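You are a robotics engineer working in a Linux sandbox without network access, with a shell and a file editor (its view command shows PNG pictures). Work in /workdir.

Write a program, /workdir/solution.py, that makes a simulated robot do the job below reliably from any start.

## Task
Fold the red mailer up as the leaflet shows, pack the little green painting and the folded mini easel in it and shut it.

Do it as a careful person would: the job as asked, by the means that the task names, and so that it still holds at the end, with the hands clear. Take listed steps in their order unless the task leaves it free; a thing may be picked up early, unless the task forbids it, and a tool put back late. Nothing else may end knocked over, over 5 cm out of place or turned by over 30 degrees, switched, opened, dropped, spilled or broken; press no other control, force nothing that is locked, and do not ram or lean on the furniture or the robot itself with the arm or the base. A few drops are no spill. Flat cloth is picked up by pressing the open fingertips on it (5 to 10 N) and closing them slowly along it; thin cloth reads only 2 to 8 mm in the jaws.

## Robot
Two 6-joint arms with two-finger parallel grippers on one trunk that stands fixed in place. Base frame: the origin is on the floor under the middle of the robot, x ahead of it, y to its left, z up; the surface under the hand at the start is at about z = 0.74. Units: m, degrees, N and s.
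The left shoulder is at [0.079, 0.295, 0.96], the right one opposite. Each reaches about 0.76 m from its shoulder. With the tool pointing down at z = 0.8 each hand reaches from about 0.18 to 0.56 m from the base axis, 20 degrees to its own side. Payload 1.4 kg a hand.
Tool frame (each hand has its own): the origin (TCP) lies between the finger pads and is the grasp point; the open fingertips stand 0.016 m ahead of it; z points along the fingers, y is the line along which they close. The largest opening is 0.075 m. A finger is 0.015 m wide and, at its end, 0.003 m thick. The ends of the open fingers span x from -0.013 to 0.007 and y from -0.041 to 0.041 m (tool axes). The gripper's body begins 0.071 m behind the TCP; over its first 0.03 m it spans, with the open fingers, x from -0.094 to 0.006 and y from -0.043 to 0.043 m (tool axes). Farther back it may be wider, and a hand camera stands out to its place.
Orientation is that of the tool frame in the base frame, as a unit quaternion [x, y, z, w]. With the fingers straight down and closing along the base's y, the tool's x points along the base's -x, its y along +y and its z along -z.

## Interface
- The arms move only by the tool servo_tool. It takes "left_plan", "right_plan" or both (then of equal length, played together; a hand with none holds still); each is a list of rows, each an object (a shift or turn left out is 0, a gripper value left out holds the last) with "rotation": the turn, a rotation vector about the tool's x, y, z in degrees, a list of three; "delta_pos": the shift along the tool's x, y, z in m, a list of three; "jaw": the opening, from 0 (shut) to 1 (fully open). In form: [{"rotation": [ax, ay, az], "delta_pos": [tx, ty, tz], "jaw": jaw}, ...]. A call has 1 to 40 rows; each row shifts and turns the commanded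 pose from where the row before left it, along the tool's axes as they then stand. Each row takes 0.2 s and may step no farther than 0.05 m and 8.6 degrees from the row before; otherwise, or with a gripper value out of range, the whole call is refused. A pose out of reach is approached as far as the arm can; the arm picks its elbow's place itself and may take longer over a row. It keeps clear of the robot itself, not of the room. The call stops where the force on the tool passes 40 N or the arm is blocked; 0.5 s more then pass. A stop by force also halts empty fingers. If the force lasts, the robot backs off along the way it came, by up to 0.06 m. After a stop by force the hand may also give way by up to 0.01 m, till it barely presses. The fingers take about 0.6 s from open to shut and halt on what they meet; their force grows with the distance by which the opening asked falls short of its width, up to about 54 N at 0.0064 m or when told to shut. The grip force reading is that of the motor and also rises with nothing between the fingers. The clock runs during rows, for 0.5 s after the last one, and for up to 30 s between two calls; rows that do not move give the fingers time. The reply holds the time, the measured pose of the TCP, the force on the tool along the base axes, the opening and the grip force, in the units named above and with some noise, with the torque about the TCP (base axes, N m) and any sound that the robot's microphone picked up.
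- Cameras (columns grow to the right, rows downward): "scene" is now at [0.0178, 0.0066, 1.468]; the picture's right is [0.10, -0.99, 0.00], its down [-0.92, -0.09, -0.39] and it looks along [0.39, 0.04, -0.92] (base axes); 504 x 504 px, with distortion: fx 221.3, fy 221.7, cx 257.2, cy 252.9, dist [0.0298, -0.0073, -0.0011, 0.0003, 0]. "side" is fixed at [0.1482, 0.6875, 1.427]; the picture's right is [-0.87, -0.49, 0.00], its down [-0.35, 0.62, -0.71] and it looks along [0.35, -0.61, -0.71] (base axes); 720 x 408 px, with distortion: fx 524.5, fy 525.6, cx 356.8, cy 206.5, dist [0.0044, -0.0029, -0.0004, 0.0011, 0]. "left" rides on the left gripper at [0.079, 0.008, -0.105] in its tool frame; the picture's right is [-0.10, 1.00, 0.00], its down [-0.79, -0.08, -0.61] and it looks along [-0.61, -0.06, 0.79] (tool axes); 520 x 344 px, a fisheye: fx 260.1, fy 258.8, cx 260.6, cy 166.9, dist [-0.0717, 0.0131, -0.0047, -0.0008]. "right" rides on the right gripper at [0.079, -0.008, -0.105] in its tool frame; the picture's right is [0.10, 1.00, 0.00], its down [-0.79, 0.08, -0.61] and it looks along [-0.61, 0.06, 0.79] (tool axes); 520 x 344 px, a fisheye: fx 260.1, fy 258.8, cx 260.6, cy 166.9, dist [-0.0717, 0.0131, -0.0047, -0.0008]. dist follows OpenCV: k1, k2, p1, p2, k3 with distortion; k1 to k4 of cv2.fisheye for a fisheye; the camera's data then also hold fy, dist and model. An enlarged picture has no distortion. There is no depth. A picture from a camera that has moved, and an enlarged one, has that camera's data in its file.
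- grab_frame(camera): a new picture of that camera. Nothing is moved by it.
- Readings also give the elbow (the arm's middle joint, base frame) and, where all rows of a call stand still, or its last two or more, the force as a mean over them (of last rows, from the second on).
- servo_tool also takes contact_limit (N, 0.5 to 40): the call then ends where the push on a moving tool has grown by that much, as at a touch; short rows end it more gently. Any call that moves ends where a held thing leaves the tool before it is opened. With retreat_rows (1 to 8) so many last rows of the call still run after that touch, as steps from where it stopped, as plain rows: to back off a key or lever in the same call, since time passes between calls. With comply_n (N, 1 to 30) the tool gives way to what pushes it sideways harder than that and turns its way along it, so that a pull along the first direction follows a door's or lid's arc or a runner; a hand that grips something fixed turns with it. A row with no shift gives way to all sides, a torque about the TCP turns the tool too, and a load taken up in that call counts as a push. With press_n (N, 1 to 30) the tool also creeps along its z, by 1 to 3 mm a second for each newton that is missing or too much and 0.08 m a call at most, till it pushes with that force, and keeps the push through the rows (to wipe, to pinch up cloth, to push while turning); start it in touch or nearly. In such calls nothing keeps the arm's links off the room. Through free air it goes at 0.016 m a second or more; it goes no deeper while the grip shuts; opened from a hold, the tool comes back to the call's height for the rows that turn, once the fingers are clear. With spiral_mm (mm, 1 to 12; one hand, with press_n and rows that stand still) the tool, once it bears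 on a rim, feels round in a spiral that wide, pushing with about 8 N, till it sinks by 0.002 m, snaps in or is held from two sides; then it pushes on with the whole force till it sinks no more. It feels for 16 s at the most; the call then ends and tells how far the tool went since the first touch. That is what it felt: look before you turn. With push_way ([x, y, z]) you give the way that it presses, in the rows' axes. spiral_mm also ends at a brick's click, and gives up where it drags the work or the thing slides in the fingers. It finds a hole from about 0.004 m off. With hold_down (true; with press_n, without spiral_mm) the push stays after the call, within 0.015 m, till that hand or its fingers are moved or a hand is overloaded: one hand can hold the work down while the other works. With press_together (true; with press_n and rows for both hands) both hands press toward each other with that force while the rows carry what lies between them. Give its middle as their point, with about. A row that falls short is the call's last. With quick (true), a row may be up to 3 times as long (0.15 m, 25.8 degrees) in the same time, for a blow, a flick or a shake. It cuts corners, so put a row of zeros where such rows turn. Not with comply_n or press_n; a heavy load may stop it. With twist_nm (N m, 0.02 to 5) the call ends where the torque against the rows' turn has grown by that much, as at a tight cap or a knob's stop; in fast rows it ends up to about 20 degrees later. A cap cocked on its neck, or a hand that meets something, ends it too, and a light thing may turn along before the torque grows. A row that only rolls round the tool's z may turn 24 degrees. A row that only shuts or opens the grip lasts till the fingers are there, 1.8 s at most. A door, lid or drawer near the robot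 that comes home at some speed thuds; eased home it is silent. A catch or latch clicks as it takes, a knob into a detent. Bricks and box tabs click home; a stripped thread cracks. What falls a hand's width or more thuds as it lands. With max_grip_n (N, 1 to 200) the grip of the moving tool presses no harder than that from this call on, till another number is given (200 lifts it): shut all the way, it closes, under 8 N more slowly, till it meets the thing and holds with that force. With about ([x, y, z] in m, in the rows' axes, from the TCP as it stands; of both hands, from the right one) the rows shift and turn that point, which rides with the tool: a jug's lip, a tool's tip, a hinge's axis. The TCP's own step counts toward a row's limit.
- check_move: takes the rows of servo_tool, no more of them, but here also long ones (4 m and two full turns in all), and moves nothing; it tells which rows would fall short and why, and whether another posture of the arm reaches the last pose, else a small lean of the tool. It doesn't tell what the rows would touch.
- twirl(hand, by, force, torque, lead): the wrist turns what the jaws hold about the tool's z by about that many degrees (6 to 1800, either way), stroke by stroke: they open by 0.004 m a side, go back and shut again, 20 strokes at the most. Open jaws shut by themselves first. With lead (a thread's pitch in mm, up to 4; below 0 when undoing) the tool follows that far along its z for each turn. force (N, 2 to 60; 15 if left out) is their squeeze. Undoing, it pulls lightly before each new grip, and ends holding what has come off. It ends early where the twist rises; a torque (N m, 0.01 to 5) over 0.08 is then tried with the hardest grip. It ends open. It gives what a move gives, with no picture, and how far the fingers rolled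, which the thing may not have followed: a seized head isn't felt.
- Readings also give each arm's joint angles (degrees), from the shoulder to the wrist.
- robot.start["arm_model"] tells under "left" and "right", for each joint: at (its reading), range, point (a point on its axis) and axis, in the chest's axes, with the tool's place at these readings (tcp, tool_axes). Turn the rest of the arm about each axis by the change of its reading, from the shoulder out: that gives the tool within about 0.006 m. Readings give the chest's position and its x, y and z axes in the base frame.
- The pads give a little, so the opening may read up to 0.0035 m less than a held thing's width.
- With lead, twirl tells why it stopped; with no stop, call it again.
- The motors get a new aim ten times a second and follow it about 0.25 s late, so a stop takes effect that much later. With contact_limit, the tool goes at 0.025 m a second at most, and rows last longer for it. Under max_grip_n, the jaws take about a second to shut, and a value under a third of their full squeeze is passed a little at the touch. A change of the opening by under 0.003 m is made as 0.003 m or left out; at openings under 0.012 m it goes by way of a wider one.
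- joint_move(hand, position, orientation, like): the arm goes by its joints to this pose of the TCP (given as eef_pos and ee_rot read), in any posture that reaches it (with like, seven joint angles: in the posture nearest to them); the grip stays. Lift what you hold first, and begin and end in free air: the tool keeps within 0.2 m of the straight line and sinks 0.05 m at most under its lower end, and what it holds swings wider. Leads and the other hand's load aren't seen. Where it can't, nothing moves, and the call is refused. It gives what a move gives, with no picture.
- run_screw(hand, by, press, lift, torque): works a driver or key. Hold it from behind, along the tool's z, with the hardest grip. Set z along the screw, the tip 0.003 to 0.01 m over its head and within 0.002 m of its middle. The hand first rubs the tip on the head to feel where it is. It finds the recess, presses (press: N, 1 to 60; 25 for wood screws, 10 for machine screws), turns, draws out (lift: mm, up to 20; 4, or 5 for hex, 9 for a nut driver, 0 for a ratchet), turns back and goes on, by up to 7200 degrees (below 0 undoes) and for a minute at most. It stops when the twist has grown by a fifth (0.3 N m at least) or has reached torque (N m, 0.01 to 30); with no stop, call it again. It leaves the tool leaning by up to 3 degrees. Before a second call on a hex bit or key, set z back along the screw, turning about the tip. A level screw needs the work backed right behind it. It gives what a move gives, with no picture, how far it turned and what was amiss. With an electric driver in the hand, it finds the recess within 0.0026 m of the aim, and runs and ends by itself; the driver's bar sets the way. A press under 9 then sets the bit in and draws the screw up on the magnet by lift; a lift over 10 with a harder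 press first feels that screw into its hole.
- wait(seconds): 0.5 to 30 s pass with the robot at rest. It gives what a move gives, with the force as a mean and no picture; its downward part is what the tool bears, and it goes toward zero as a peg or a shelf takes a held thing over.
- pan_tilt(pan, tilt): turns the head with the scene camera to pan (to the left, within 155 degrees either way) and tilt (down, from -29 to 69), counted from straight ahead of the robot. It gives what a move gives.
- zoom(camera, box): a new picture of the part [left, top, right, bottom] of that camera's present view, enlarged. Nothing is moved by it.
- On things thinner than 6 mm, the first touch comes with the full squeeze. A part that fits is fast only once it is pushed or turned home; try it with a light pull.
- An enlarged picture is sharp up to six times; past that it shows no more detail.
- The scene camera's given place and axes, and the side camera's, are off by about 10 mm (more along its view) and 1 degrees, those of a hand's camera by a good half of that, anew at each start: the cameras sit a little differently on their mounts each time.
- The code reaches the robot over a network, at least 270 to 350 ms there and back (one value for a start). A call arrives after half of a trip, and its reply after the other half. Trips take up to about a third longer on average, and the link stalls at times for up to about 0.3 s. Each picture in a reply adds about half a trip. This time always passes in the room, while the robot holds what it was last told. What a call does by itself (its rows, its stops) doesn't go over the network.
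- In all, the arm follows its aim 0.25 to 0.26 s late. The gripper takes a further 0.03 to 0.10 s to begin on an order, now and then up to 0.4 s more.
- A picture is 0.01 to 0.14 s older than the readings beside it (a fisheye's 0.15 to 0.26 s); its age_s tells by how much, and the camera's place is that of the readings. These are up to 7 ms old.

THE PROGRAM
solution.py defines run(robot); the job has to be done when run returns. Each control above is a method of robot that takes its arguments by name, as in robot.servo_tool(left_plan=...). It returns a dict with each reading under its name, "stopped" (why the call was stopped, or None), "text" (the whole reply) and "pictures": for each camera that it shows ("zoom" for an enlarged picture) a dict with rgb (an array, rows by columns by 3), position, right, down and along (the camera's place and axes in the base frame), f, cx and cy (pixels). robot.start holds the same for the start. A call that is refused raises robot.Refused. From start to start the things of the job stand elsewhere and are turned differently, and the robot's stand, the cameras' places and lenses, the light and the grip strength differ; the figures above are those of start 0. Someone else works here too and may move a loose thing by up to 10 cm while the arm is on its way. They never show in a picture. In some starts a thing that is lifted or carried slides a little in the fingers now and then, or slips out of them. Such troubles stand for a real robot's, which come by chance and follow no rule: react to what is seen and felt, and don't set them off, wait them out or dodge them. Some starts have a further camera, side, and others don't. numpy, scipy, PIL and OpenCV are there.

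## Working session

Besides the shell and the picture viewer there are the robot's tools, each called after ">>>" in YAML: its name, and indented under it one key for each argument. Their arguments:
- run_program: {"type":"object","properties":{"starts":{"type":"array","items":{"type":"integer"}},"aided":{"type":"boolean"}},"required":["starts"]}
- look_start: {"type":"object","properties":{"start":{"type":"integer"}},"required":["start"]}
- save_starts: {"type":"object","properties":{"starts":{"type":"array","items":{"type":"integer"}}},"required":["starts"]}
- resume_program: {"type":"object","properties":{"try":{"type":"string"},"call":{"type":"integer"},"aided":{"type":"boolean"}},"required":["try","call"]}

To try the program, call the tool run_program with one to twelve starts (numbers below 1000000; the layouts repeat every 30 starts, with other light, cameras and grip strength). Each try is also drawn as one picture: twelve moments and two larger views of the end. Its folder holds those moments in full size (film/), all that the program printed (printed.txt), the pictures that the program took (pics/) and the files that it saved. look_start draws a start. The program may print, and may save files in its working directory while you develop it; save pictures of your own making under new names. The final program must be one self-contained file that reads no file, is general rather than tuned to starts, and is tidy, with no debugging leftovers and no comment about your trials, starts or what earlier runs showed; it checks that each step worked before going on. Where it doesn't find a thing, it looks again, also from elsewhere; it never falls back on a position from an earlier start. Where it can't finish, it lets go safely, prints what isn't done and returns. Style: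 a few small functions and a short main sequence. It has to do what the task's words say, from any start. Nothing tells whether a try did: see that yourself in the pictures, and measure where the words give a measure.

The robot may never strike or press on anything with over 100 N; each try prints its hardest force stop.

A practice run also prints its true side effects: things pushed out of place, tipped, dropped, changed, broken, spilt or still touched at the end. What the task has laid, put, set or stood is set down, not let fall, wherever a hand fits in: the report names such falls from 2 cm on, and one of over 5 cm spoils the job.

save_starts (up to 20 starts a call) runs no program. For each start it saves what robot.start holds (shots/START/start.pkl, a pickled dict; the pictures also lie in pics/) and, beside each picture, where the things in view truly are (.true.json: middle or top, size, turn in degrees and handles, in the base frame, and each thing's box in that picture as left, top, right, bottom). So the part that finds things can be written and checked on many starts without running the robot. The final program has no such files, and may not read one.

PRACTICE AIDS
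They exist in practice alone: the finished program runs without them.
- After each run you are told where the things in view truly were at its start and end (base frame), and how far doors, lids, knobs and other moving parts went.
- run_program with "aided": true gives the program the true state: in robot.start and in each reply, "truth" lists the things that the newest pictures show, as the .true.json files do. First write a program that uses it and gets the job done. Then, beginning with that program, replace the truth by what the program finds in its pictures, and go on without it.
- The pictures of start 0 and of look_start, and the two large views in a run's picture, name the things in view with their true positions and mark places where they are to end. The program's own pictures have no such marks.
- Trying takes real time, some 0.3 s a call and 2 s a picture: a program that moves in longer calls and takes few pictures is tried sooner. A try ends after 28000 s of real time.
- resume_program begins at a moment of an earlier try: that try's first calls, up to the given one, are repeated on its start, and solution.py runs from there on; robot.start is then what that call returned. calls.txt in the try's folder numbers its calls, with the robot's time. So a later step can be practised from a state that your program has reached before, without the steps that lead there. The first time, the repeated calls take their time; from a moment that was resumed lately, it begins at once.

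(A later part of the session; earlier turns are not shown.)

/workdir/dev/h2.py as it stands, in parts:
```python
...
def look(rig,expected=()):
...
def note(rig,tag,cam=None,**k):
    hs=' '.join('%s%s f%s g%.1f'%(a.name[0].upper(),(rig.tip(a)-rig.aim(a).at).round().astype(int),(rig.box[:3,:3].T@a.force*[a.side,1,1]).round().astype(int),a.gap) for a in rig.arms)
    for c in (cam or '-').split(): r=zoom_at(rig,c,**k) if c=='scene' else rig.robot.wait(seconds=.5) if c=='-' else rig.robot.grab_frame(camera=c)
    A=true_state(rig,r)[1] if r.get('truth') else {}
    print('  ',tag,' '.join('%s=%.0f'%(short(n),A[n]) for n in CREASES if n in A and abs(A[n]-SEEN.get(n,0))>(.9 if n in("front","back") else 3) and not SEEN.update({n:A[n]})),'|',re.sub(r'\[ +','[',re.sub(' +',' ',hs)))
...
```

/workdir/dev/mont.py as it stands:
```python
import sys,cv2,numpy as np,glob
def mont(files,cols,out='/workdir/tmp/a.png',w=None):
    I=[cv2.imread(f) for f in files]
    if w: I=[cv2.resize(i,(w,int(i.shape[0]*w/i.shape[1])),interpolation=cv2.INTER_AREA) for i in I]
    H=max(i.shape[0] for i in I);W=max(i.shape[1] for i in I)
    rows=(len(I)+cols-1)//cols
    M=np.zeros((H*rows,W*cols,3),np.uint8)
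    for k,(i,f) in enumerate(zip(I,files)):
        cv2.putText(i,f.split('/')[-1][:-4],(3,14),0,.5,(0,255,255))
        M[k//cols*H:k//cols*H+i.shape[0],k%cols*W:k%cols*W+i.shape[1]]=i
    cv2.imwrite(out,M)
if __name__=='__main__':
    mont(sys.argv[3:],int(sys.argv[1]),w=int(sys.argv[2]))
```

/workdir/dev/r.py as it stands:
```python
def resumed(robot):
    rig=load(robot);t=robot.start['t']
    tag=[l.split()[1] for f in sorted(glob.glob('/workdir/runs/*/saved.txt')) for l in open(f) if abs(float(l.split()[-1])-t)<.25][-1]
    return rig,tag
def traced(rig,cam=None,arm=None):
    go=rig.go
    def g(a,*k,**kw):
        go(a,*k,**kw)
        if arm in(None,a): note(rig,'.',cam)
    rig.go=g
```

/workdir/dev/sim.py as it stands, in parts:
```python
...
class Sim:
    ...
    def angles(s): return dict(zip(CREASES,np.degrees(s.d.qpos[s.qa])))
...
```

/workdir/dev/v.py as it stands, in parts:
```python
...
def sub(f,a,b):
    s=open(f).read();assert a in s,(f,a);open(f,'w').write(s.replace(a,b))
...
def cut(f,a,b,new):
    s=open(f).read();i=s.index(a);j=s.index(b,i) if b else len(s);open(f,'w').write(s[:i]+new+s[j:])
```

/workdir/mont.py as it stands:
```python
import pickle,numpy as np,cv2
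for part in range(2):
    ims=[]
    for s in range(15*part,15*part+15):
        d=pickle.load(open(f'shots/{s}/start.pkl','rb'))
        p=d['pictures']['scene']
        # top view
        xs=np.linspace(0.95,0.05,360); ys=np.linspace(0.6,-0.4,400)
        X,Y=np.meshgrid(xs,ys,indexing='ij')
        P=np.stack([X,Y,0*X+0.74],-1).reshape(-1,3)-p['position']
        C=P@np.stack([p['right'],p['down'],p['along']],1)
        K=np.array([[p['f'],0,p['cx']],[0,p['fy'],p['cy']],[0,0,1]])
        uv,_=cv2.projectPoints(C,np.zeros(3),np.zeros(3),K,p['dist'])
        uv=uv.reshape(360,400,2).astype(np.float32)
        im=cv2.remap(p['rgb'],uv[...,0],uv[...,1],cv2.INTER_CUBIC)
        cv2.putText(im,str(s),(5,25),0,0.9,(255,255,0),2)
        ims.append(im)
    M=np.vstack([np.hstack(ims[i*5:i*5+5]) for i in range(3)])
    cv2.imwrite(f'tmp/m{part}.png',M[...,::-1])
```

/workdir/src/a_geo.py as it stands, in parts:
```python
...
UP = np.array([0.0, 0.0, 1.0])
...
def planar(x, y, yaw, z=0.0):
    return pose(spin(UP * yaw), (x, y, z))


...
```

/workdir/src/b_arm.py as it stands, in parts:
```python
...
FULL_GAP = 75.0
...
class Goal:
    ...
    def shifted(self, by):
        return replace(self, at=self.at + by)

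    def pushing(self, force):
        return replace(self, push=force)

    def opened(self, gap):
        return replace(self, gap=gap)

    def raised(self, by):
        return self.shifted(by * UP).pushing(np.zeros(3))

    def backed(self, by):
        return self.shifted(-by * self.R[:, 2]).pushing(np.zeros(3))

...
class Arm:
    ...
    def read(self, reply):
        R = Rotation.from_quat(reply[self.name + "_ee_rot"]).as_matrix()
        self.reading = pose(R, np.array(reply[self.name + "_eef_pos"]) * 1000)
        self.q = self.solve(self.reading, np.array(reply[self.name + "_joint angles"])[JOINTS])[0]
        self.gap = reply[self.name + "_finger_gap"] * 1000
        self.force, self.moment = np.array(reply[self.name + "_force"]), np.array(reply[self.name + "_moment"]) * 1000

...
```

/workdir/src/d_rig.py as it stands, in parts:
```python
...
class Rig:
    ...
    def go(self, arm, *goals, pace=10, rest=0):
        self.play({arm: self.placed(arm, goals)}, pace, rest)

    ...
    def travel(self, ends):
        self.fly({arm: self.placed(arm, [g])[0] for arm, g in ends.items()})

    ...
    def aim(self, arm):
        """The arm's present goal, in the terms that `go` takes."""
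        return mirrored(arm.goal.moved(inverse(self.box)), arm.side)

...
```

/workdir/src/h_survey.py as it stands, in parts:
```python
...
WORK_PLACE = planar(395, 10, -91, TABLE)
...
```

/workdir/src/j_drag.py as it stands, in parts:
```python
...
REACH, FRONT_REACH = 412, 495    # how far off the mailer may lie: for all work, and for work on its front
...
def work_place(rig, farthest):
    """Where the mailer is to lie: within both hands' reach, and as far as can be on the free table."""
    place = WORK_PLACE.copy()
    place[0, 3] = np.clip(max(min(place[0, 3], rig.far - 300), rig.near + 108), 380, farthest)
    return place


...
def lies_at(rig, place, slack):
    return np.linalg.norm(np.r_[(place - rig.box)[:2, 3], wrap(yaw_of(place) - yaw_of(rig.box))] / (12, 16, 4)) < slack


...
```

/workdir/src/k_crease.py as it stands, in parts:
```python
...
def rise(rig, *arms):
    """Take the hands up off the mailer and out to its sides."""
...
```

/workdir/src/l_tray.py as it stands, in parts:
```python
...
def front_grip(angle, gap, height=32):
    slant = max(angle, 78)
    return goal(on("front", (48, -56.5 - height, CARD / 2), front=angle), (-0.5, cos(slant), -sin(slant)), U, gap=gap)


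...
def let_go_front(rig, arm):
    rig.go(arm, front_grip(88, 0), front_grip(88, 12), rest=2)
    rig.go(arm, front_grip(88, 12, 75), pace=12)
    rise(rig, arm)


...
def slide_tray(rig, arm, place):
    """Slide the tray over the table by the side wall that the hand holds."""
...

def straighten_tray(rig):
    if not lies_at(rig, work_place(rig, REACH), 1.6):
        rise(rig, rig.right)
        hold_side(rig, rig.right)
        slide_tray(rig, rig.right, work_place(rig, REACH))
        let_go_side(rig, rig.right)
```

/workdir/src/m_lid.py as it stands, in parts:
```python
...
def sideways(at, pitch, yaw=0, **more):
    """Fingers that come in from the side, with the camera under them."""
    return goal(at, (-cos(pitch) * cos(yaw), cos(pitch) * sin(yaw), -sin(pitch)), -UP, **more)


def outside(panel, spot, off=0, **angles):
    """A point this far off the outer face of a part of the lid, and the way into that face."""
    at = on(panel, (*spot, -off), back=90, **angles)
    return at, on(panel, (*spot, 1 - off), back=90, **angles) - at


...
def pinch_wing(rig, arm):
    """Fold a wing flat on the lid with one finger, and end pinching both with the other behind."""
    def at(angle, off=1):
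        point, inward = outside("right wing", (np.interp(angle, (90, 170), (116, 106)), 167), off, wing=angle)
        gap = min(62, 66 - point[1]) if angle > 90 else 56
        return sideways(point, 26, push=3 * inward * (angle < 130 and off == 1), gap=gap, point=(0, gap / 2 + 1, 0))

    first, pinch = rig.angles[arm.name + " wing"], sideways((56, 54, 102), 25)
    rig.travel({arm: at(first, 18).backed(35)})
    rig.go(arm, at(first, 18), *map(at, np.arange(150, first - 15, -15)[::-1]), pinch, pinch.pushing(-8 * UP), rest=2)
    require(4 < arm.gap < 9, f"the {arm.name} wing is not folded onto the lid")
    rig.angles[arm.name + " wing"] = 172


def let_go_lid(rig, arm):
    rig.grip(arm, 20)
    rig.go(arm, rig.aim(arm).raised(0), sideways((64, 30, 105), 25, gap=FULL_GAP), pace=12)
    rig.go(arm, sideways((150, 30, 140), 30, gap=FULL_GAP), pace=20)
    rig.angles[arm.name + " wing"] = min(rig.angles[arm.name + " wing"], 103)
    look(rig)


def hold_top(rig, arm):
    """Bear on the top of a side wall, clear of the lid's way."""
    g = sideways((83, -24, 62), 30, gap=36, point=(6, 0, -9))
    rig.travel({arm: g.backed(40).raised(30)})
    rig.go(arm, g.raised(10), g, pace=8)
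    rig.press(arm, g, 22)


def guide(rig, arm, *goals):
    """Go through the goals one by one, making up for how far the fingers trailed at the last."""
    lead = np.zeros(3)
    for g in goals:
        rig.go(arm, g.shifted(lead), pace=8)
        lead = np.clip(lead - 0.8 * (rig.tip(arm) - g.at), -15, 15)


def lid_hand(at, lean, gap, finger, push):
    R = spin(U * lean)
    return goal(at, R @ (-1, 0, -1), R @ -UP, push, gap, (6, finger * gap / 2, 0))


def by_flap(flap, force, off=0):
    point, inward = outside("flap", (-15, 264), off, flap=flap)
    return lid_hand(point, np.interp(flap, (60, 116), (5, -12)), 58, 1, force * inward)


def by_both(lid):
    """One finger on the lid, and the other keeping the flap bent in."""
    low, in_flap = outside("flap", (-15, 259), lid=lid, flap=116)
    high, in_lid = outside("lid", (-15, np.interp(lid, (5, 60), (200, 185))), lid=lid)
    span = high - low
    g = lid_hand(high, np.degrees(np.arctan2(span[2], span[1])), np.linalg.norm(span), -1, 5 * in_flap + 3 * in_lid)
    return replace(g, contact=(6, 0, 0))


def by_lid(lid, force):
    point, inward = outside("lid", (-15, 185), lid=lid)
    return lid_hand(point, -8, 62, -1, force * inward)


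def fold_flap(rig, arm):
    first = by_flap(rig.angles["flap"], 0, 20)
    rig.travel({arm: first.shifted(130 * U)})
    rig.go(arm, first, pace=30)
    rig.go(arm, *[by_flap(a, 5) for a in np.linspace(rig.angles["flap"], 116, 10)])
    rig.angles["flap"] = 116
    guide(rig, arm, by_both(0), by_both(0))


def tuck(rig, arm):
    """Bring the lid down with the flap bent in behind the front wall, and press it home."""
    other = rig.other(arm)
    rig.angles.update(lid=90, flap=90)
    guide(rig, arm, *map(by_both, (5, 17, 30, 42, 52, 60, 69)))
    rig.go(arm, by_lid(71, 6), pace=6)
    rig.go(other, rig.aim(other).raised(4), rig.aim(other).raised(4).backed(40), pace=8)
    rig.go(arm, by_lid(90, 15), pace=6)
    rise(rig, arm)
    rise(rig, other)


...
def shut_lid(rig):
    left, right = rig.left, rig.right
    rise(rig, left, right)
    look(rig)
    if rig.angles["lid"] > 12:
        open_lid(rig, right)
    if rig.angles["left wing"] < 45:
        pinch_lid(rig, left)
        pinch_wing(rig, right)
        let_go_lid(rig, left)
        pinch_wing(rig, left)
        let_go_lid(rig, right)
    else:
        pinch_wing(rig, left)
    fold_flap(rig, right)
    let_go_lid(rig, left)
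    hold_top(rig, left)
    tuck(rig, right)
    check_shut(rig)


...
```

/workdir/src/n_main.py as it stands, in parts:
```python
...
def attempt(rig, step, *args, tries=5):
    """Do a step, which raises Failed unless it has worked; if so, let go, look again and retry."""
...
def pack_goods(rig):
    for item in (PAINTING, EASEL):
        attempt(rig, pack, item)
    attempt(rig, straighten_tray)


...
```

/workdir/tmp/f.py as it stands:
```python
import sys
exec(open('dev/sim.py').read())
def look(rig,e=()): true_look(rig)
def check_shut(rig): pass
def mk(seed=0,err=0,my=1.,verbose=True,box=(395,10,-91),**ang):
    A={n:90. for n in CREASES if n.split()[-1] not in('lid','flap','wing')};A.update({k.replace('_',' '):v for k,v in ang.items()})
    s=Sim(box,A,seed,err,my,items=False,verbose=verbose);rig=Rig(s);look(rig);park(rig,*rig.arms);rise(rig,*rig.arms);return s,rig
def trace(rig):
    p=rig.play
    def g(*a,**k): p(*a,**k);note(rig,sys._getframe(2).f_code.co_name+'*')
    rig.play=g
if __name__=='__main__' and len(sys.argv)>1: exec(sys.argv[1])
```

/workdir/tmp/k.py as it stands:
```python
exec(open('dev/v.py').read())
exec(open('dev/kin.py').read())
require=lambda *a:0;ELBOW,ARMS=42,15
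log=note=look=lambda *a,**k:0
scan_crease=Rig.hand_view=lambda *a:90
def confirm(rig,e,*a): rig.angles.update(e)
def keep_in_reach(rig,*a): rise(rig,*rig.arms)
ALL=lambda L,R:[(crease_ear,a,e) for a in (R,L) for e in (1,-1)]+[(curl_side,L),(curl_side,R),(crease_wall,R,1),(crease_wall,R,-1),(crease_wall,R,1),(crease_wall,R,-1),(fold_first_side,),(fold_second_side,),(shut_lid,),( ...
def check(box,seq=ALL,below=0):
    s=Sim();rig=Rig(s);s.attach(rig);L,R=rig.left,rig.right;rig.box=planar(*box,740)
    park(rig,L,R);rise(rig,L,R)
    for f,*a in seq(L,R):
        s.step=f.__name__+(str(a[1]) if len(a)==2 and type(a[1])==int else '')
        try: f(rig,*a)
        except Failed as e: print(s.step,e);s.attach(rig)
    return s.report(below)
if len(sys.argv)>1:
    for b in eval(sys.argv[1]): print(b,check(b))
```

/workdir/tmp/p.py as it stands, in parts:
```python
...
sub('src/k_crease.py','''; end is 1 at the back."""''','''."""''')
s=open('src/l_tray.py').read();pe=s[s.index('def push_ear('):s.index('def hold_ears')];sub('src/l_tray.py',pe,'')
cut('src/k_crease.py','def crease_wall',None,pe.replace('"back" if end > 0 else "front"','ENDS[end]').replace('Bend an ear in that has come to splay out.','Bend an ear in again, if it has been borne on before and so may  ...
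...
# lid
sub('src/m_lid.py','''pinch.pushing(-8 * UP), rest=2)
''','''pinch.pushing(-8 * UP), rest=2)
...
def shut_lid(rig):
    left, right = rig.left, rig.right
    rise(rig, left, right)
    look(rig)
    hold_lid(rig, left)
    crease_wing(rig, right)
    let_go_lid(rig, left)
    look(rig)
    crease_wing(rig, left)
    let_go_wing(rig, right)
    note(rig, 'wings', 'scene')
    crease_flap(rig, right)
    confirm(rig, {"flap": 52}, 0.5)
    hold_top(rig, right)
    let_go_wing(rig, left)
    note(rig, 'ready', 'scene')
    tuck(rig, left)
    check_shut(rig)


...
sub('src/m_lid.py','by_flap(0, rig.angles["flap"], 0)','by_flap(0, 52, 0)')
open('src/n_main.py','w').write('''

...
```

View /workdir/tmp/a.png

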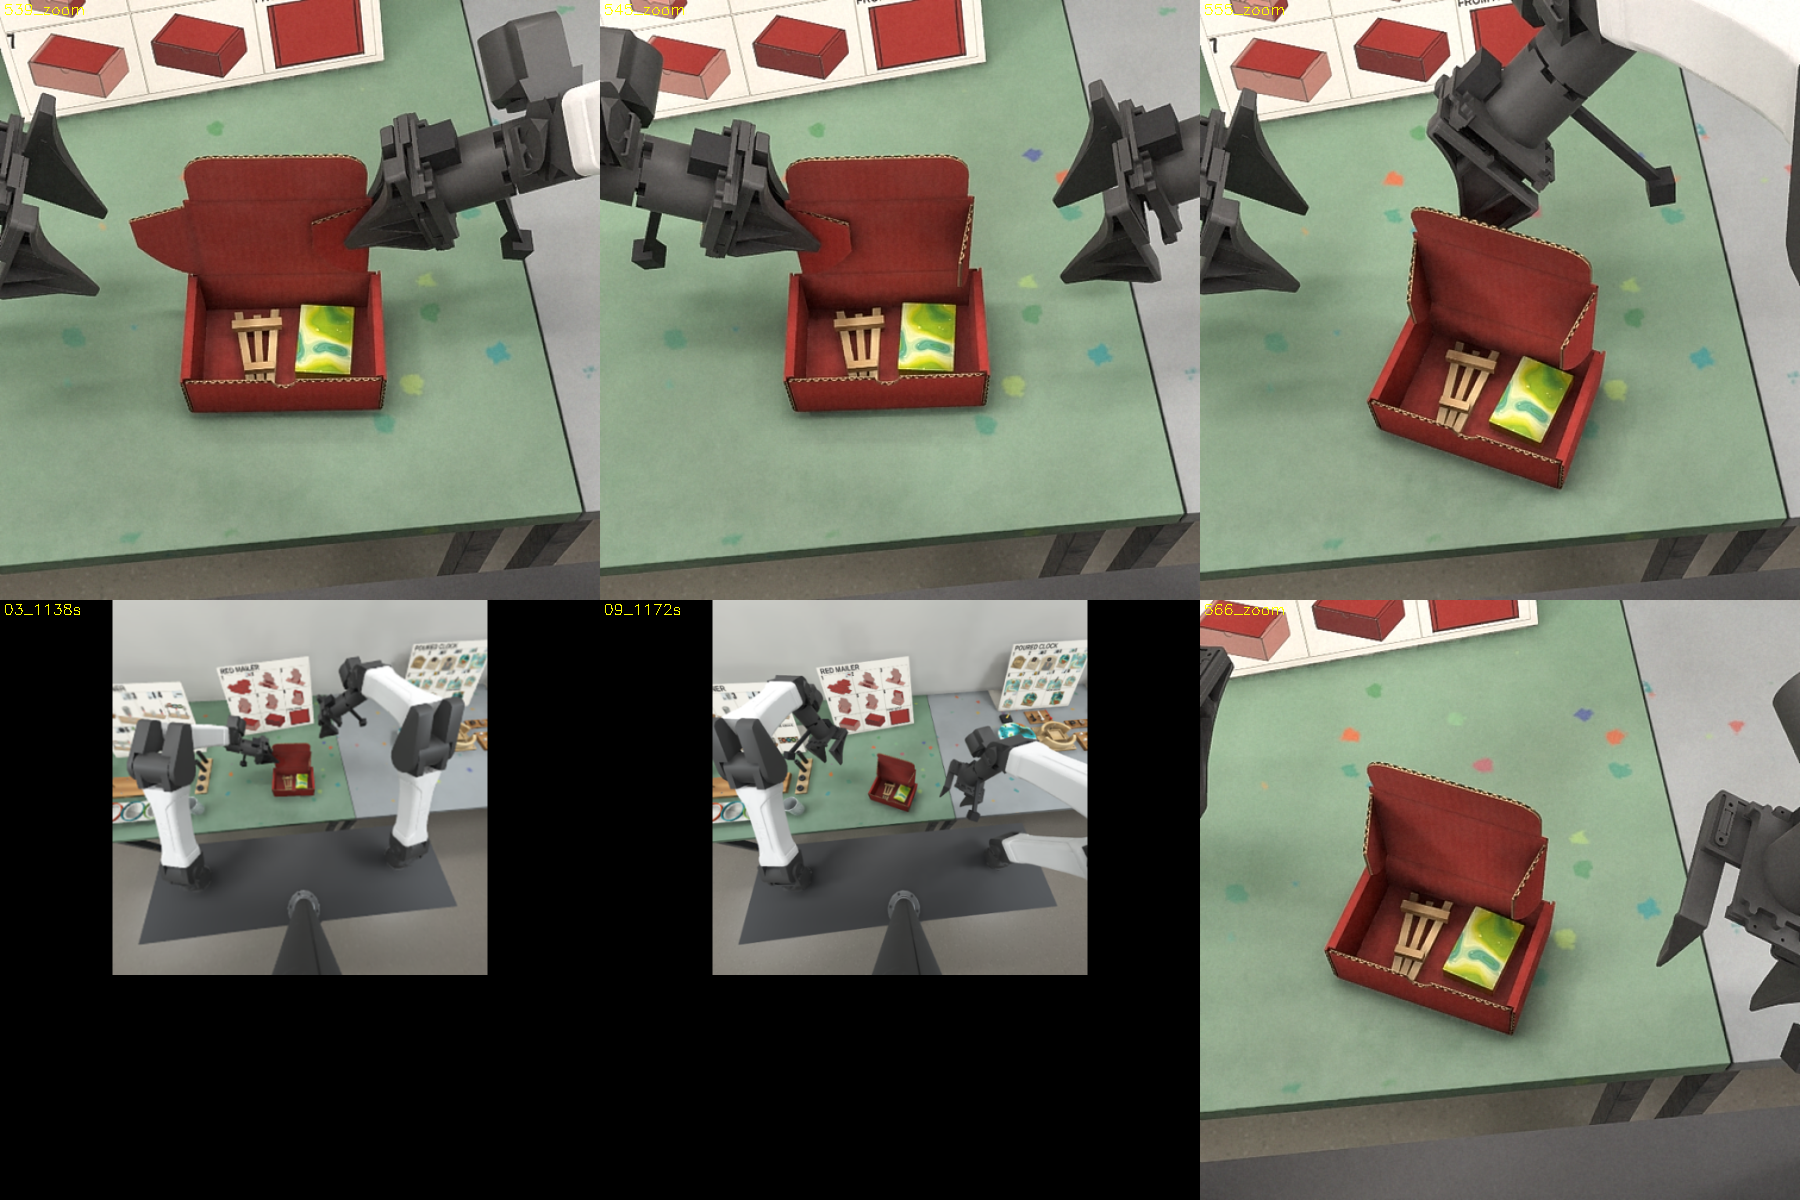

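```bash
cd /workdir && cat > flt <<'E'
#!/bin/sh
sed 's/front=[0-9]* //; s/[lr][fb]e=[0-9]* //g; s/[lr][oti]=[89]. //g; s/  */ /g; s/\[ /[/g'
E
chmod +x flt; time python3 tmp/f.py "
s,rig=mk();L,R=rig.left,rig.right
require=lambda *a:0
pinch_lid(rig,L);pinch_wing(rig,R);note(rig,'p*');let_go_lid(rig,L);pinch_wing(rig,L);let_go_lid(rig,R);note(rig,'p*')
first=by_flap(0,0,20);rig.travel({R:first.shifted(130*U)});rig.go(R,first,pace=30)
for a in np.linspace(0,116,10): rig.go(R,by_flap(a,5));note(rig,'%d*'%a)
s.film(eye=(60,-600,150),at=(30,0,110))
" | ./flt
```

```text
 >> click click
p* R[-4 3 9] f[1 6 19] g3.3 m-1134 L[0 2 0] f[3 3 13] g2.7 m-754: box 395 10 -0 y-91 t0 back=88 lid=3 rw=178 :: L.a0|left_wing=26 L.a0|lid=21 L.a1|left_wing=17 L.a1|lid=10 L.a2|left_wing=10 L.a3|left_wing=9 L.b0|left_wing=7 L.b0|lid=43 L.b1|left_wing=17 L.b1|lid=12 L.b2|left_wing=11 L.b3|left_wing=10 R.a0|right_wing=53 R.b0|lid=50 R.b1|flap=6 R.b1|lid=13
p* R[0 0 0] f[-4 -3 -7] g75.0 m871 L[-4 1 7] f[2 3 13] g3.2 m-494: box 396 9 -0 y-91 t0 back=91 rw=97 lw=178 :: L.a0|left_wing=18 L.a0|lid=78 L.a1|left_wing=16 L.a1|lid=7 L.a2|left_wing=8 L.a3|left_wing=3 L.b0|left_wing=70 L.b0|lid=19 L.b1|left_wing=11 L.b1|lid=10 L.b2|left_wing=9 L.b3|left_wing=6 R.a0|right_wing=67 R.a1|right_wing=5 R.b0|lid=72 R.b0|right_wing=3 R.b1|lid=11 R.b1|right_wing=1
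0* R[2 -6 -2] f[-7 23 8] g57.8 m-4286 L[-5 0 7] f[3 2 13] g3.4 m-489: box 395 9 -0 y-92 t0 back=91 flap=6 rw=97 lw=178 :: L.a0|lid=55 L.b0|left_wing=58 L.b1|left_wing=11 R.a0|flap=4
12* R[2 -2 -2] f[-7 23 8] g57.7 m-4028 L[-5 -1 7] f[4 3 14] g3.4 m-603: box 395 10 -0 y-92 t0 back=91 flap=10 rw=97 lw=178 :: L.a0|lid=55 L.b0|left_wing=56 L.b1|left_wing=11 R.a0|flap=5
25* R[2 1 0] f[-5 20 9] g57.7 m-3347 L[-5 -1 7] f[4 3 14] g3.4 m-661: box 395 10 -0 y-92 t0 back=92 flap=15 rw=97 lw=178 :: L.a0|lid=56 L.b0|left_wing=54 L.b1|left_wing=16 R.a0|flap=8
38* R[2 7 5] f[-3 23 14] g57.6 m-3904 L[-5 -1 7] f[4 3 14] g3.5 m-648: box 395 10 -0 y-92 t0 back=92 flap=17 rw=97 lw=178 :: L.a0|lid=54 L.b0|left_wing=51 L.b1|left_wing=13 R.a0|flap=10
51* R[1 6 6] f[-4 18 14] g57.7 m-3227 L[-5 -1 7] f[4 3 14] g3.4 m-658: box 395 10 -0 y-92 t0 back=92 flap=30 rw=97 lw=178 :: L.a0|lid=56 L.b0|left_wing=53 L.b1|left_wing=14 R.a0|flap=11
64* R[0 3 5] f[2 6 14] g57.8 m-1044 L[-5 -1 7] f[4 2 14] g3.4 m-608: box 395 10 -0 y-92 t0 back=91 flap=48 rw=97 lw=178 :: L.a0|lid=56 L.b0|left_wing=54 L.b1|left_wing=13 R.a0|flap=11
77* R[0 0 3] f[9 -15 3] g57.9 m3188 L[-5 0 8] f[3 2 14] g3.4 m-527: box 395 10 -0 y-92 t0 back=91 flap=67 rw=97 lw=178 :: L.a0|lid=56 L.b0|left_wing=56 L.b1|left_wing=8 R.a0|flap=10
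90* R[0 0 3] f[9 -18 3] g58.0 m3573 L[-5 0 8] f[3 2 13] g3.4 m-448: box 395 10 -0 y-92 t0 back=90 lid=2 flap=82 rw=97 lw=178 :: L.a0|lid=54 L.b0|left_wing=50 L.b1|left_wing=7 R.a0|flap=9
103* R[0 -1 4] f[10 -20 4] g58.1 m3741 L[-5 1 8] f[2 2 13] g3.3 m-360: box 395 10 -0 y-92 t0 back=89 lid=3 flap=95 rw=97 lw=178 :: L.a0|lid=55 L.b0|left_wing=52 L.b1|flap=6 L.b1|left_wing=5 R.a0|flap=11
116* R[0 -2 11] f[14 -22 10] g58.3 m3704 L[-6 2 8] f[2 2 12] g3.3 m-344: box 395 10 -0 y-92 t0 back=88 lid=6 flap=97 rw=97 lw=178 :: L.a0|lid=56 L.b0|left_wing=59 L.b1|flap=27 L.b1|left_wing=15 R.a0|flap=17
real	0m6.577s
user	0m6.248s
sys	0m0.186s
```

```bash
cd /workdir && cat > tmp/x.py <<'E'
exec(open('dev/v.py').read())
f='src/m_lid.py'
sub(f,"(116, 106)), 167), off","(116, 106)), 178), off")
sub(f,"sideways((56, 54, 102), 25)","sideways((62, 54, 116), 22)")
sub(f,"pinch, pinch.pushing(-8 * UP), rest=2)\n    require(4 <","pinch, pinch.pushing(-10 * UP), rest=2)\n    require(3 <")
sub(f,"sideways((64, 30, 105), 25, gap=FULL_GAP)","sideways((66, 30, 118), 24, gap=FULL_GAP)")
cut(f,"def by_flap","def by_both",'''def by_flap(flap, force, off=0):
    point, inward = outside("flap", (-15, np.interp(flap, (50, 90), (269, 264))), off, flap=flap)
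    return lid_hand(point, np.interp(flap, (60, 116), (5, -12)), 58, 1, force * inward)


''')
cut(f,"def fold_flap","def tuck",'''def fold_flap(rig, arm):
    first = by_flap(rig.angles["flap"], 0, 20)
    rig.travel({arm: first.shifted(130 * U)})
    rig.go(arm, first, pace=30)
    guide(rig, arm, *[by_flap(a, np.interp(a, (30, 80), (9, 5))) for a in np.linspace(rig.angles["flap"], 116, 10)])
    rig.angles["flap"] = 116
    guide(rig, arm, by_both(0), by_both(0))


''')
sub(f,'''def guide(''','''def let_go_top(rig, arm):
    rig.go(arm, rig.aim(arm).raised(4), rig.aim(arm).raised(4).backed(40), pace=8)


def guide(''')
sub(f,"    rig.go(other, rig.aim(other).raised(4), rig.aim(other).raised(4).backed(40), pace=8)\n","    let_go_top(rig, other)\n")
sub(f,'''    else:
        pinch_wing(rig, left)
''','''    else:
        hold_top(rig, right)
        pinch_wing(rig, left)
        let_go_top(rig, right)
        rise(rig, right)
''')
sub(f,'''    if rig.angles["left wing"] < 45:''','''    straighten_tray(rig, right)
    if rig.angles["left wing"] < 45:''')
cut('src/l_tray.py',"def straighten_tray",None,'''def straighten_tray(rig, arm):
    """Slide the tray back to its place by the front wall, if it has strayed."""
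    if not lies_at(rig, work_place(rig, REACH), 1.6):
        rig.travel({arm: front_grip(90, 30, 110)})
        rig.go(arm, front_grip(90, 30), front_grip(90, 0), pace=12, rest=2)
        slide_tray(rig, arm, work_place(rig, REACH))
        let_go_front(rig, arm)
        look(rig)
''')
sub('src/n_main.py',"    attempt(rig, straighten_tray)\n","")
E
python3 tmp/x.py; cat > tmp/t.py <<'E'
def run(robot):
    rig,tag=resumed(robot);print(tag)
    global tuck,open_lid,fold_flap
    t0,o0,f0=tuck,open_lid,fold_flap
    def tuck(rig,arm):
        global tuck
        def tuck(rig,arm): traced(rig,None,arm);t0(rig,arm);del rig.go
        note(rig,'held','scene');rig.angles.update(lid=90,flap=90);rig.go(arm,by_flap(80,0),by_flap(50,0,15),by_flap(0,0,15));rig.go(arm,*[by_lid(a,3).opened(0).shifted(25*V) for a in (0,20,40,60,85)]);rise(rig,*rig.arms)
    def open_lid(rig,arm):
        traced(rig,'scene',arm)
        try: o0(rig,arm)
        finally: del rig.go
        WORK_PLACE[:]=planar(395,-10,-84,740)
    def fold_flap(rig,arm): traced(rig,None,arm);f0(rig,arm);del rig.go
    try: attempt(rig,shut_lid,tries=2)
    except Failed as e: print('FAILED',e)
E
python3 tmp/k.py "[(380,10,-91),(412,10,-91),(370,-10,-110)]"; ./mk2 dev/h2.py dev/r.py tmp/t.py
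```

```text
(380, 10, -91) 
(412, 10, -91) 
(370, -10, -110) crease_ear-1.rstand=-9(146,-79,2) crease_wall-1.rstand=-30(63,-122,41) fold_first_side.rstand=-46(231,-5,1)
```

>>> resume_program:
  try: "092_start38"
  call: 466
  aided: true

```text
start 38: the program ran to its end; ended at 1461 s after 187 calls; force stops 0; side effects: none; picture: runs/099_start38/film.png
truly, at the start (base frame, m): red mailer middle [0.522, 0.159, 0.741], turned 149.0 degrees; little green painting middle [0.355, -0.166, 0.748], turned -46.0 degrees; red mailer inside top [0.52, 0.155, 0.743], turned 149.0 degrees; folded mini easel middle [0.646, -0.095, 0.749], turned 149.0 degrees; drain hopper middle [0.335, 0.64, 0.765], turned -90.0 degrees; catch beaker middle [0.335, 0.415, 0.775], turned -90.0 degrees; red mailer tuck flap middle [0.393, -0.057, 0.741], turned to -0.0 degrees (shut 90.0, open 0.0); thumb nut middle [0.431, 0.415, 0.757], turned -90.0 degrees; red mailer lid middle [0.435, 0.012, 0.741], turned to -0.0 degrees (shut 90.0, open 0.0); red mailer right lid wing middle [0.35, 0.062, 0.741], turned to 0.0 degrees (shut 90.0, open 0.0); thumb nut middle [0.483, 0.415, 0.757], turned -90.0 degrees; spacer tube middle [0.529, 0.415, 0.787], turned -90.0 degrees; red mailer left lid wing middle [0.519, -0.039, 0.741], turned to 0.0 degrees (shut 90.0, open 0.0); peg board middle [0.505, 0.415, 0.753], turned -90.0 degrees; spacer tube middle [0.579, 0.415, 0.787], turned -90.0 degrees; red mailer back wall middle [0.478, 0.085, 0.741], turned to -0.0 degrees (shut 90.0, open 0.0)
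truly, at the end (base frame, m): red mailer middle [0.394, -0.017, 0.741], turned -84.0 degrees; little green painting middle [0.409, -0.055, 0.751], turned -89.0 degrees; red mailer inside top [0.397, -0.017, 0.743], turned -84.0 degrees; folded mini easel middle [0.395, 0.011, 0.752], turned 100.0 degrees; red mailer right wall top middle [0.402, -0.102, 0.8], turned to 92.5 degrees (shut 90.0, open 0.0); red mailer right lid wing middle [0.399, -0.089, 0.818], turned to 102.7 degrees (shut 90.0, open 0.0); red mailer right outer wall middle [0.402, -0.105, 0.771], turned to 89.5 degrees (shut 90.0, open 0.0); red mailer right inner wall middle [0.402, -0.098, 0.771], turned to 86.8 degrees (shut 90.0, open 0.0); red mailer left lid wing middle [0.385, 0.054, 0.818], turned to 103.2 degrees (shut 90.0, open 0.0); red mailer left wall top middle [0.385, 0.068, 0.8], turned to 94.7 degrees (shut 90.0, open 0.0); red mailer left outer wall middle [0.385, 0.071, 0.771], turned to 89.6 degrees (shut 90.0, open 0.0); red mailer lid middle [0.405, -0.016, 0.834], turned to 50.7 degrees (shut 90.0, open 0.0); red mailer left inner wall middle [0.385, 0.064, 0.771], turned to 84.6 degrees (shut 90.0, open 0.0); red mailer tuck flap middle [0.338, -0.023, 0.86], turned to 55.7 degrees (shut 90.0, open 0.0); red mailer left back ear middle [0.416, 0.071, 0.769], turned to 89.5 degrees (shut 90.0, open 0.0); red mailer back wall middle [0.449, -0.012, 0.771], turned to 91.2 degrees (shut 90.0, open 0.0)
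truly, parts that move: red mailer tuck flap turns from 90 (shut) to 0 (open) degrees: -0 at the start, -0 to 115.7 on the way, 55.7 at the end; red mailer lid turns from 90 (shut) to 0 (open) degrees: -0 at the start, -8.2 to 86.8 on the way, 50.7 at the end; red mailer right lid wing turns from 90 (shut) to 0 (open) degrees: 0 at the start, 0 to 172 on the way, 102.7 at the end; red mailer left lid wing turns from 90 (shut) to 0 (open) degrees: 0 at the start, 0 to 172 on the way, 103.2 at the end; red mailer back wall turns from 90 (shut) to 0 (open) degrees: -0 at the start, -0 to 91.3 on the way, 91.2 at the end; red mailer left wall top turns from 90 (shut) to 0 (open) degrees: 84.4 at the start, 84.4 to 94.9 on the way, 94.7 at the end; red mailer left inner wall turns from 90 (shut) to 0 (open) degrees: 94.8 at the start, 84.6 to 94.9 on the way, 84.6 at the end; red mailer left outer wall turns from 90 (shut) to 0 (open) degrees: 89.5 at the start, 89.5 to 90.4 on the way, 89.6 at the end
f 11 22
lid 31.46
Trying again: the lid does not stay shut.
#40 attempt 1 0 y0  flap=64 lt=91  rw:87/103 lw:91/103 | g 75 75 f 2 2
#41 shut_lid 0 0 y-0  lw=98  rw:86/103 | g 75 75 f 1 2
   . back=89 lid=-8 flap=50 ri=90 | R[-1 -1 -2] f[1 -2 0] g0.0 L[0 -4 -5] f[3 0 19] g36.0
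   . lid=6 flap=54 ro=90 | R[-3 1 1] f[0 2 0] g0.0 L[-2 -3 -6] f[-2 0 16] g36.0
#42 open_lid -5 2 y-1  lid=-2 flap=32 lw=105  rw:85/103 flap:32/54 back:93/89 | g 0 36 f 2 20
#43 slide_tray 3 3 y-0 * lfe=91  rw:85/103 back:93/89 flap:35/54 | g 2 36 f 9 2
#44 straighten_tray 0 1 y0    rw:89/103 flap:34/54 back:94/89 | g 12 36 f 4 2
   . lid=2 rt=93 ri=86 lw=172 | R[-1 1 2] f[1 -3 -1] g56.4 L[-5 -3 4] f[-2 1 9] g5.0
   .  | R[4 -22 -12] f[-1 -1 0] g56.4 L[-5 -3 4] f[-1 0 10] g5.0
   .  | R[3 -18 -10] f[1 -4 -1] g56.4 L[-5 -3 4] f[-1 -1 11] g5.0
   .  | R[4 -16 -12] f[0 3 1] g56.4 L[-5 -3 4] f[-1 0 10] g5.0
   .  | R[4 -12 -11] f[0 3 1] g56.4 L[-5 -3 4] f[-1 -1 11] g5.0
   .  | R[3 -5 -6] f[0 -4 -1] g56.4 L[-5 -3 4] f[0 -1 10] g5.0
   . flap=72 | R[3 -3 -6] f[0 0 2] g56.4 L[-5 -3 4] f[0 0 10] g5.0
   . flap=80 | R[1 0 -4] f[1 -5 0] g56.4 L[-5 -3 4] f[0 0 10] g5.0
   . flap=92 | R[0 2 -2] f[1 -4 2] g56.5 L[-5 -3 4] f[-1 -1 10] g5.0
   . flap=101 | R[-3 4 1] f[0 -3 3] g56.5 L[-5 -3 4] f[-1 0 8] g5.0
   . lid=7 | R[-6 4 6] f[1 -4 7] g56.6 L[-5 -1 3] f[1 1 7] g5.0
   . lid=13 | R[-6 2 3] f[0 -5 4] g34.2 L[-5 1 2] f[-2 0 6] g5.0
   .  | R[-9 3 6] f[-1 5 6] g34.3 L[-5 1 2] f[0 -2 7] g5.0
#45 let_go_lid 0 1 y1  front=95 flap=123 rw=98  ERR 1 6 y0 t5 FALLBACK flap:123/105 lid:-2/13 back:96/90 front:95/90 | g 34 75 f 18 12
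   . flap=106 lw=104 | R[-1 -6 -1] f[0 3 3] g34.3 L[-1 -6 -4] f[4 -2 20] g35.9
   . lid=23 | R[-1 -6 0] f[0 2 4] g34.4 L[-1 -6 -4] f[3 -1 19] g35.9
   . lid=35 | R[-2 -5 -1] f[0 0 3] g37.5 L[-1 -6 -4] f[2 -2 20] g35.9
   . back=90 lid=45 | R[-2 -4 -1] f[0 -1 5] g37.6 L[-1 -6 -4] f[3 -1 18] g35.9
   . lid=53 lw=108 | R[-3 -1 2] f[1 -1 5] g40.8 L[-1 -6 -4] f[3 -1 18] g35.9
   . lid=61 flap=110 lw=114 | R[-3 1 3] f[0 -1 2] g40.7 L[-1 -6 -4] f[2 -2 19] g35.9
   . back=89 lid=64 flap=116 | R[-6 7 8] f[5 -6 11] g41.2 L[-1 -6 -5] f[4 -1 21] g35.9
   . back=90 flap=73 | R[-4 13 1] f[1 2 5] g62.4 L[-1 -6 -4] f[3 -2 20] g35.9
   . front=91 back=91 lid=87 flap=41 lw=103 | R[2 -4 -1] f[9 -2 25] g61.5 L[0 -2 -1] f[-2 1 -1] g36.0
#46 check_shut -0 -4 y-1  front=90 flap=83 rw=90 lbe=96 lw=90  lw:90/103 rw:90/103 flap:83/56 lid:91/51 | g 62 36 f 26 21
lid 55.05
FAILED the lid does not stay shut
```

```bash
cd /workdir; head -24 runs/099_start38/printed.txt; ls runs/099_start38/pics/*.png | tr '\n' ' '; python3 dev/mont.py 4 450 $(ls runs/099_start38/pics/*.png | tail -12)
```

```text
shut_lid
#33 shut_lid -2 -1 y-1    lfe:103/90 | g 56 3 f 2 3
#34 slide_tray 1 5 y-1 * lfe=93  | g 2 3 f 7 3
#35 straighten_tray -0 1 y0    | g 12 3 f 2 2
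#36 let_go_lid -2 2 y-2    lt:97/84 | g 5 75 f 10 8
#37 let_go_lid 4 3 y1  lbe=88  lt:97/84 | g 75 4 f 9 15
   . front=90 back=90 rw=103 rt=89 lfe=90 lbe=90 lw=172 lo=90 lt=84 li=95 | R[-2 -1 2] f[2 -4 -1] g56.9 L[-4 -2 1] f[0 0 10] g4.1
   . flap=10 | R[0 -15 -5] f[-1 6 0] g56.7 L[-4 -2 1] f[1 -2 11] g4.1
   .  | R[-1 -16 -4] f[2 -1 0] g56.7 L[-4 -3 1] f[1 -2 10] g4.1
   .  | R[-1 -13 -4] f[-2 7 4] g56.7 L[-4 -3 1] f[2 -2 10] g4.1
   . flap=20 | R[-1 -9 -2] f[1 5 6] g56.7 L[-4 -3 1] f[1 -3 11] g4.1
   . flap=37 | R[-2 -5 -2] f[0 5 6] g56.8 L[-4 -3 1] f[0 -1 10] g4.1
   . flap=54 | R[-2 -5 -2] f[-1 4 5] g56.9 L[-4 -3 1] f[1 -1 9] g4.1
   .  | R[-4 6 3] f[1 0 5] g56.8 L[-4 -3 1] f[1 -2 10] g4.1
   . flap=88 | R[-4 6 0] f[0 0 4] g56.8 L[-4 -3 1] f[0 -2 10] g4.1
   . flap=100 | R[-4 3 1] f[1 -4 3] g57.0 L[-4 -3 1] f[1 0 9] g4.1
   . flap=116 | R[-4 3 0] f[1 -4 3] g57.1 L[-4 -2 1] f[0 0 9] g4.1
   . lid=3 | R[-1 0 -1] f[1 -3 2] g32.8 L[-4 0 1] f[0 -1 12] g4.1
   .  | R[-2 -2 -2] f[-1 2 3] g35.8 L[-4 -2 1] f[0 -1 10] g4.1
#38 let_go_lid -1 4 y-1  flap=122 lt=103  flap:122/110 lt:103/84 back:94/90 | g 34 75 f 8 12
   held lid=6 flap=109 lw=104 lt=94 li=86 | R[-2 -5 0] f[0 -2 2] g34.3 L[-1 -5 -5] f[4 -2 21] g35.9
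#39 check_shut 4 -41 y-8 * flap=83 rw=90 lw=90  rw:90/103 lw:90/103 flap:83/66 | g 0 36 f 11 22
lid 31.46
Trying again: the lid does not stay shut.
runs/099_start38/pics/529_zoom.png runs/099_start38/pics/534_zoom.png runs/099_start38/pics/535_zoom.png runs/099_start38/pics/536_zoom.png runs/099_start38/pics/542_zoom.png runs/099_start38/pics/553_zoom.png runs/099_start38/pics/559_zoom.png runs/099_start38/pics/591_zoom.png runs/099_start38/pics/596_zoom.png runs/099_start38/pics/602_zoom.png runs/099_start38/pics/603_zoom.png runs/099_start38/pics/604_zoom.png runs/099_start38/pics/607_right.png runs/099_start38/pics/609_zoom.png runs/099_start38/pics/612_zoom.png runs/099_start38/pics/620_zoom.png runs/099_start38/pics/622_zoom.png runs/099_start38/pics/626_zoom.png runs/099_start38/pics/631_zoom.png runs/099_start38/pics/632_zoom.png runs/099_start38/pics/633_zoom.png runs/099_start38/pics/639_zoom.png runs/099_start38/pics/681_zoom.png runs/099_start38/pics/713_zoom.png runs/099_start38/pics/716_right.png 
```

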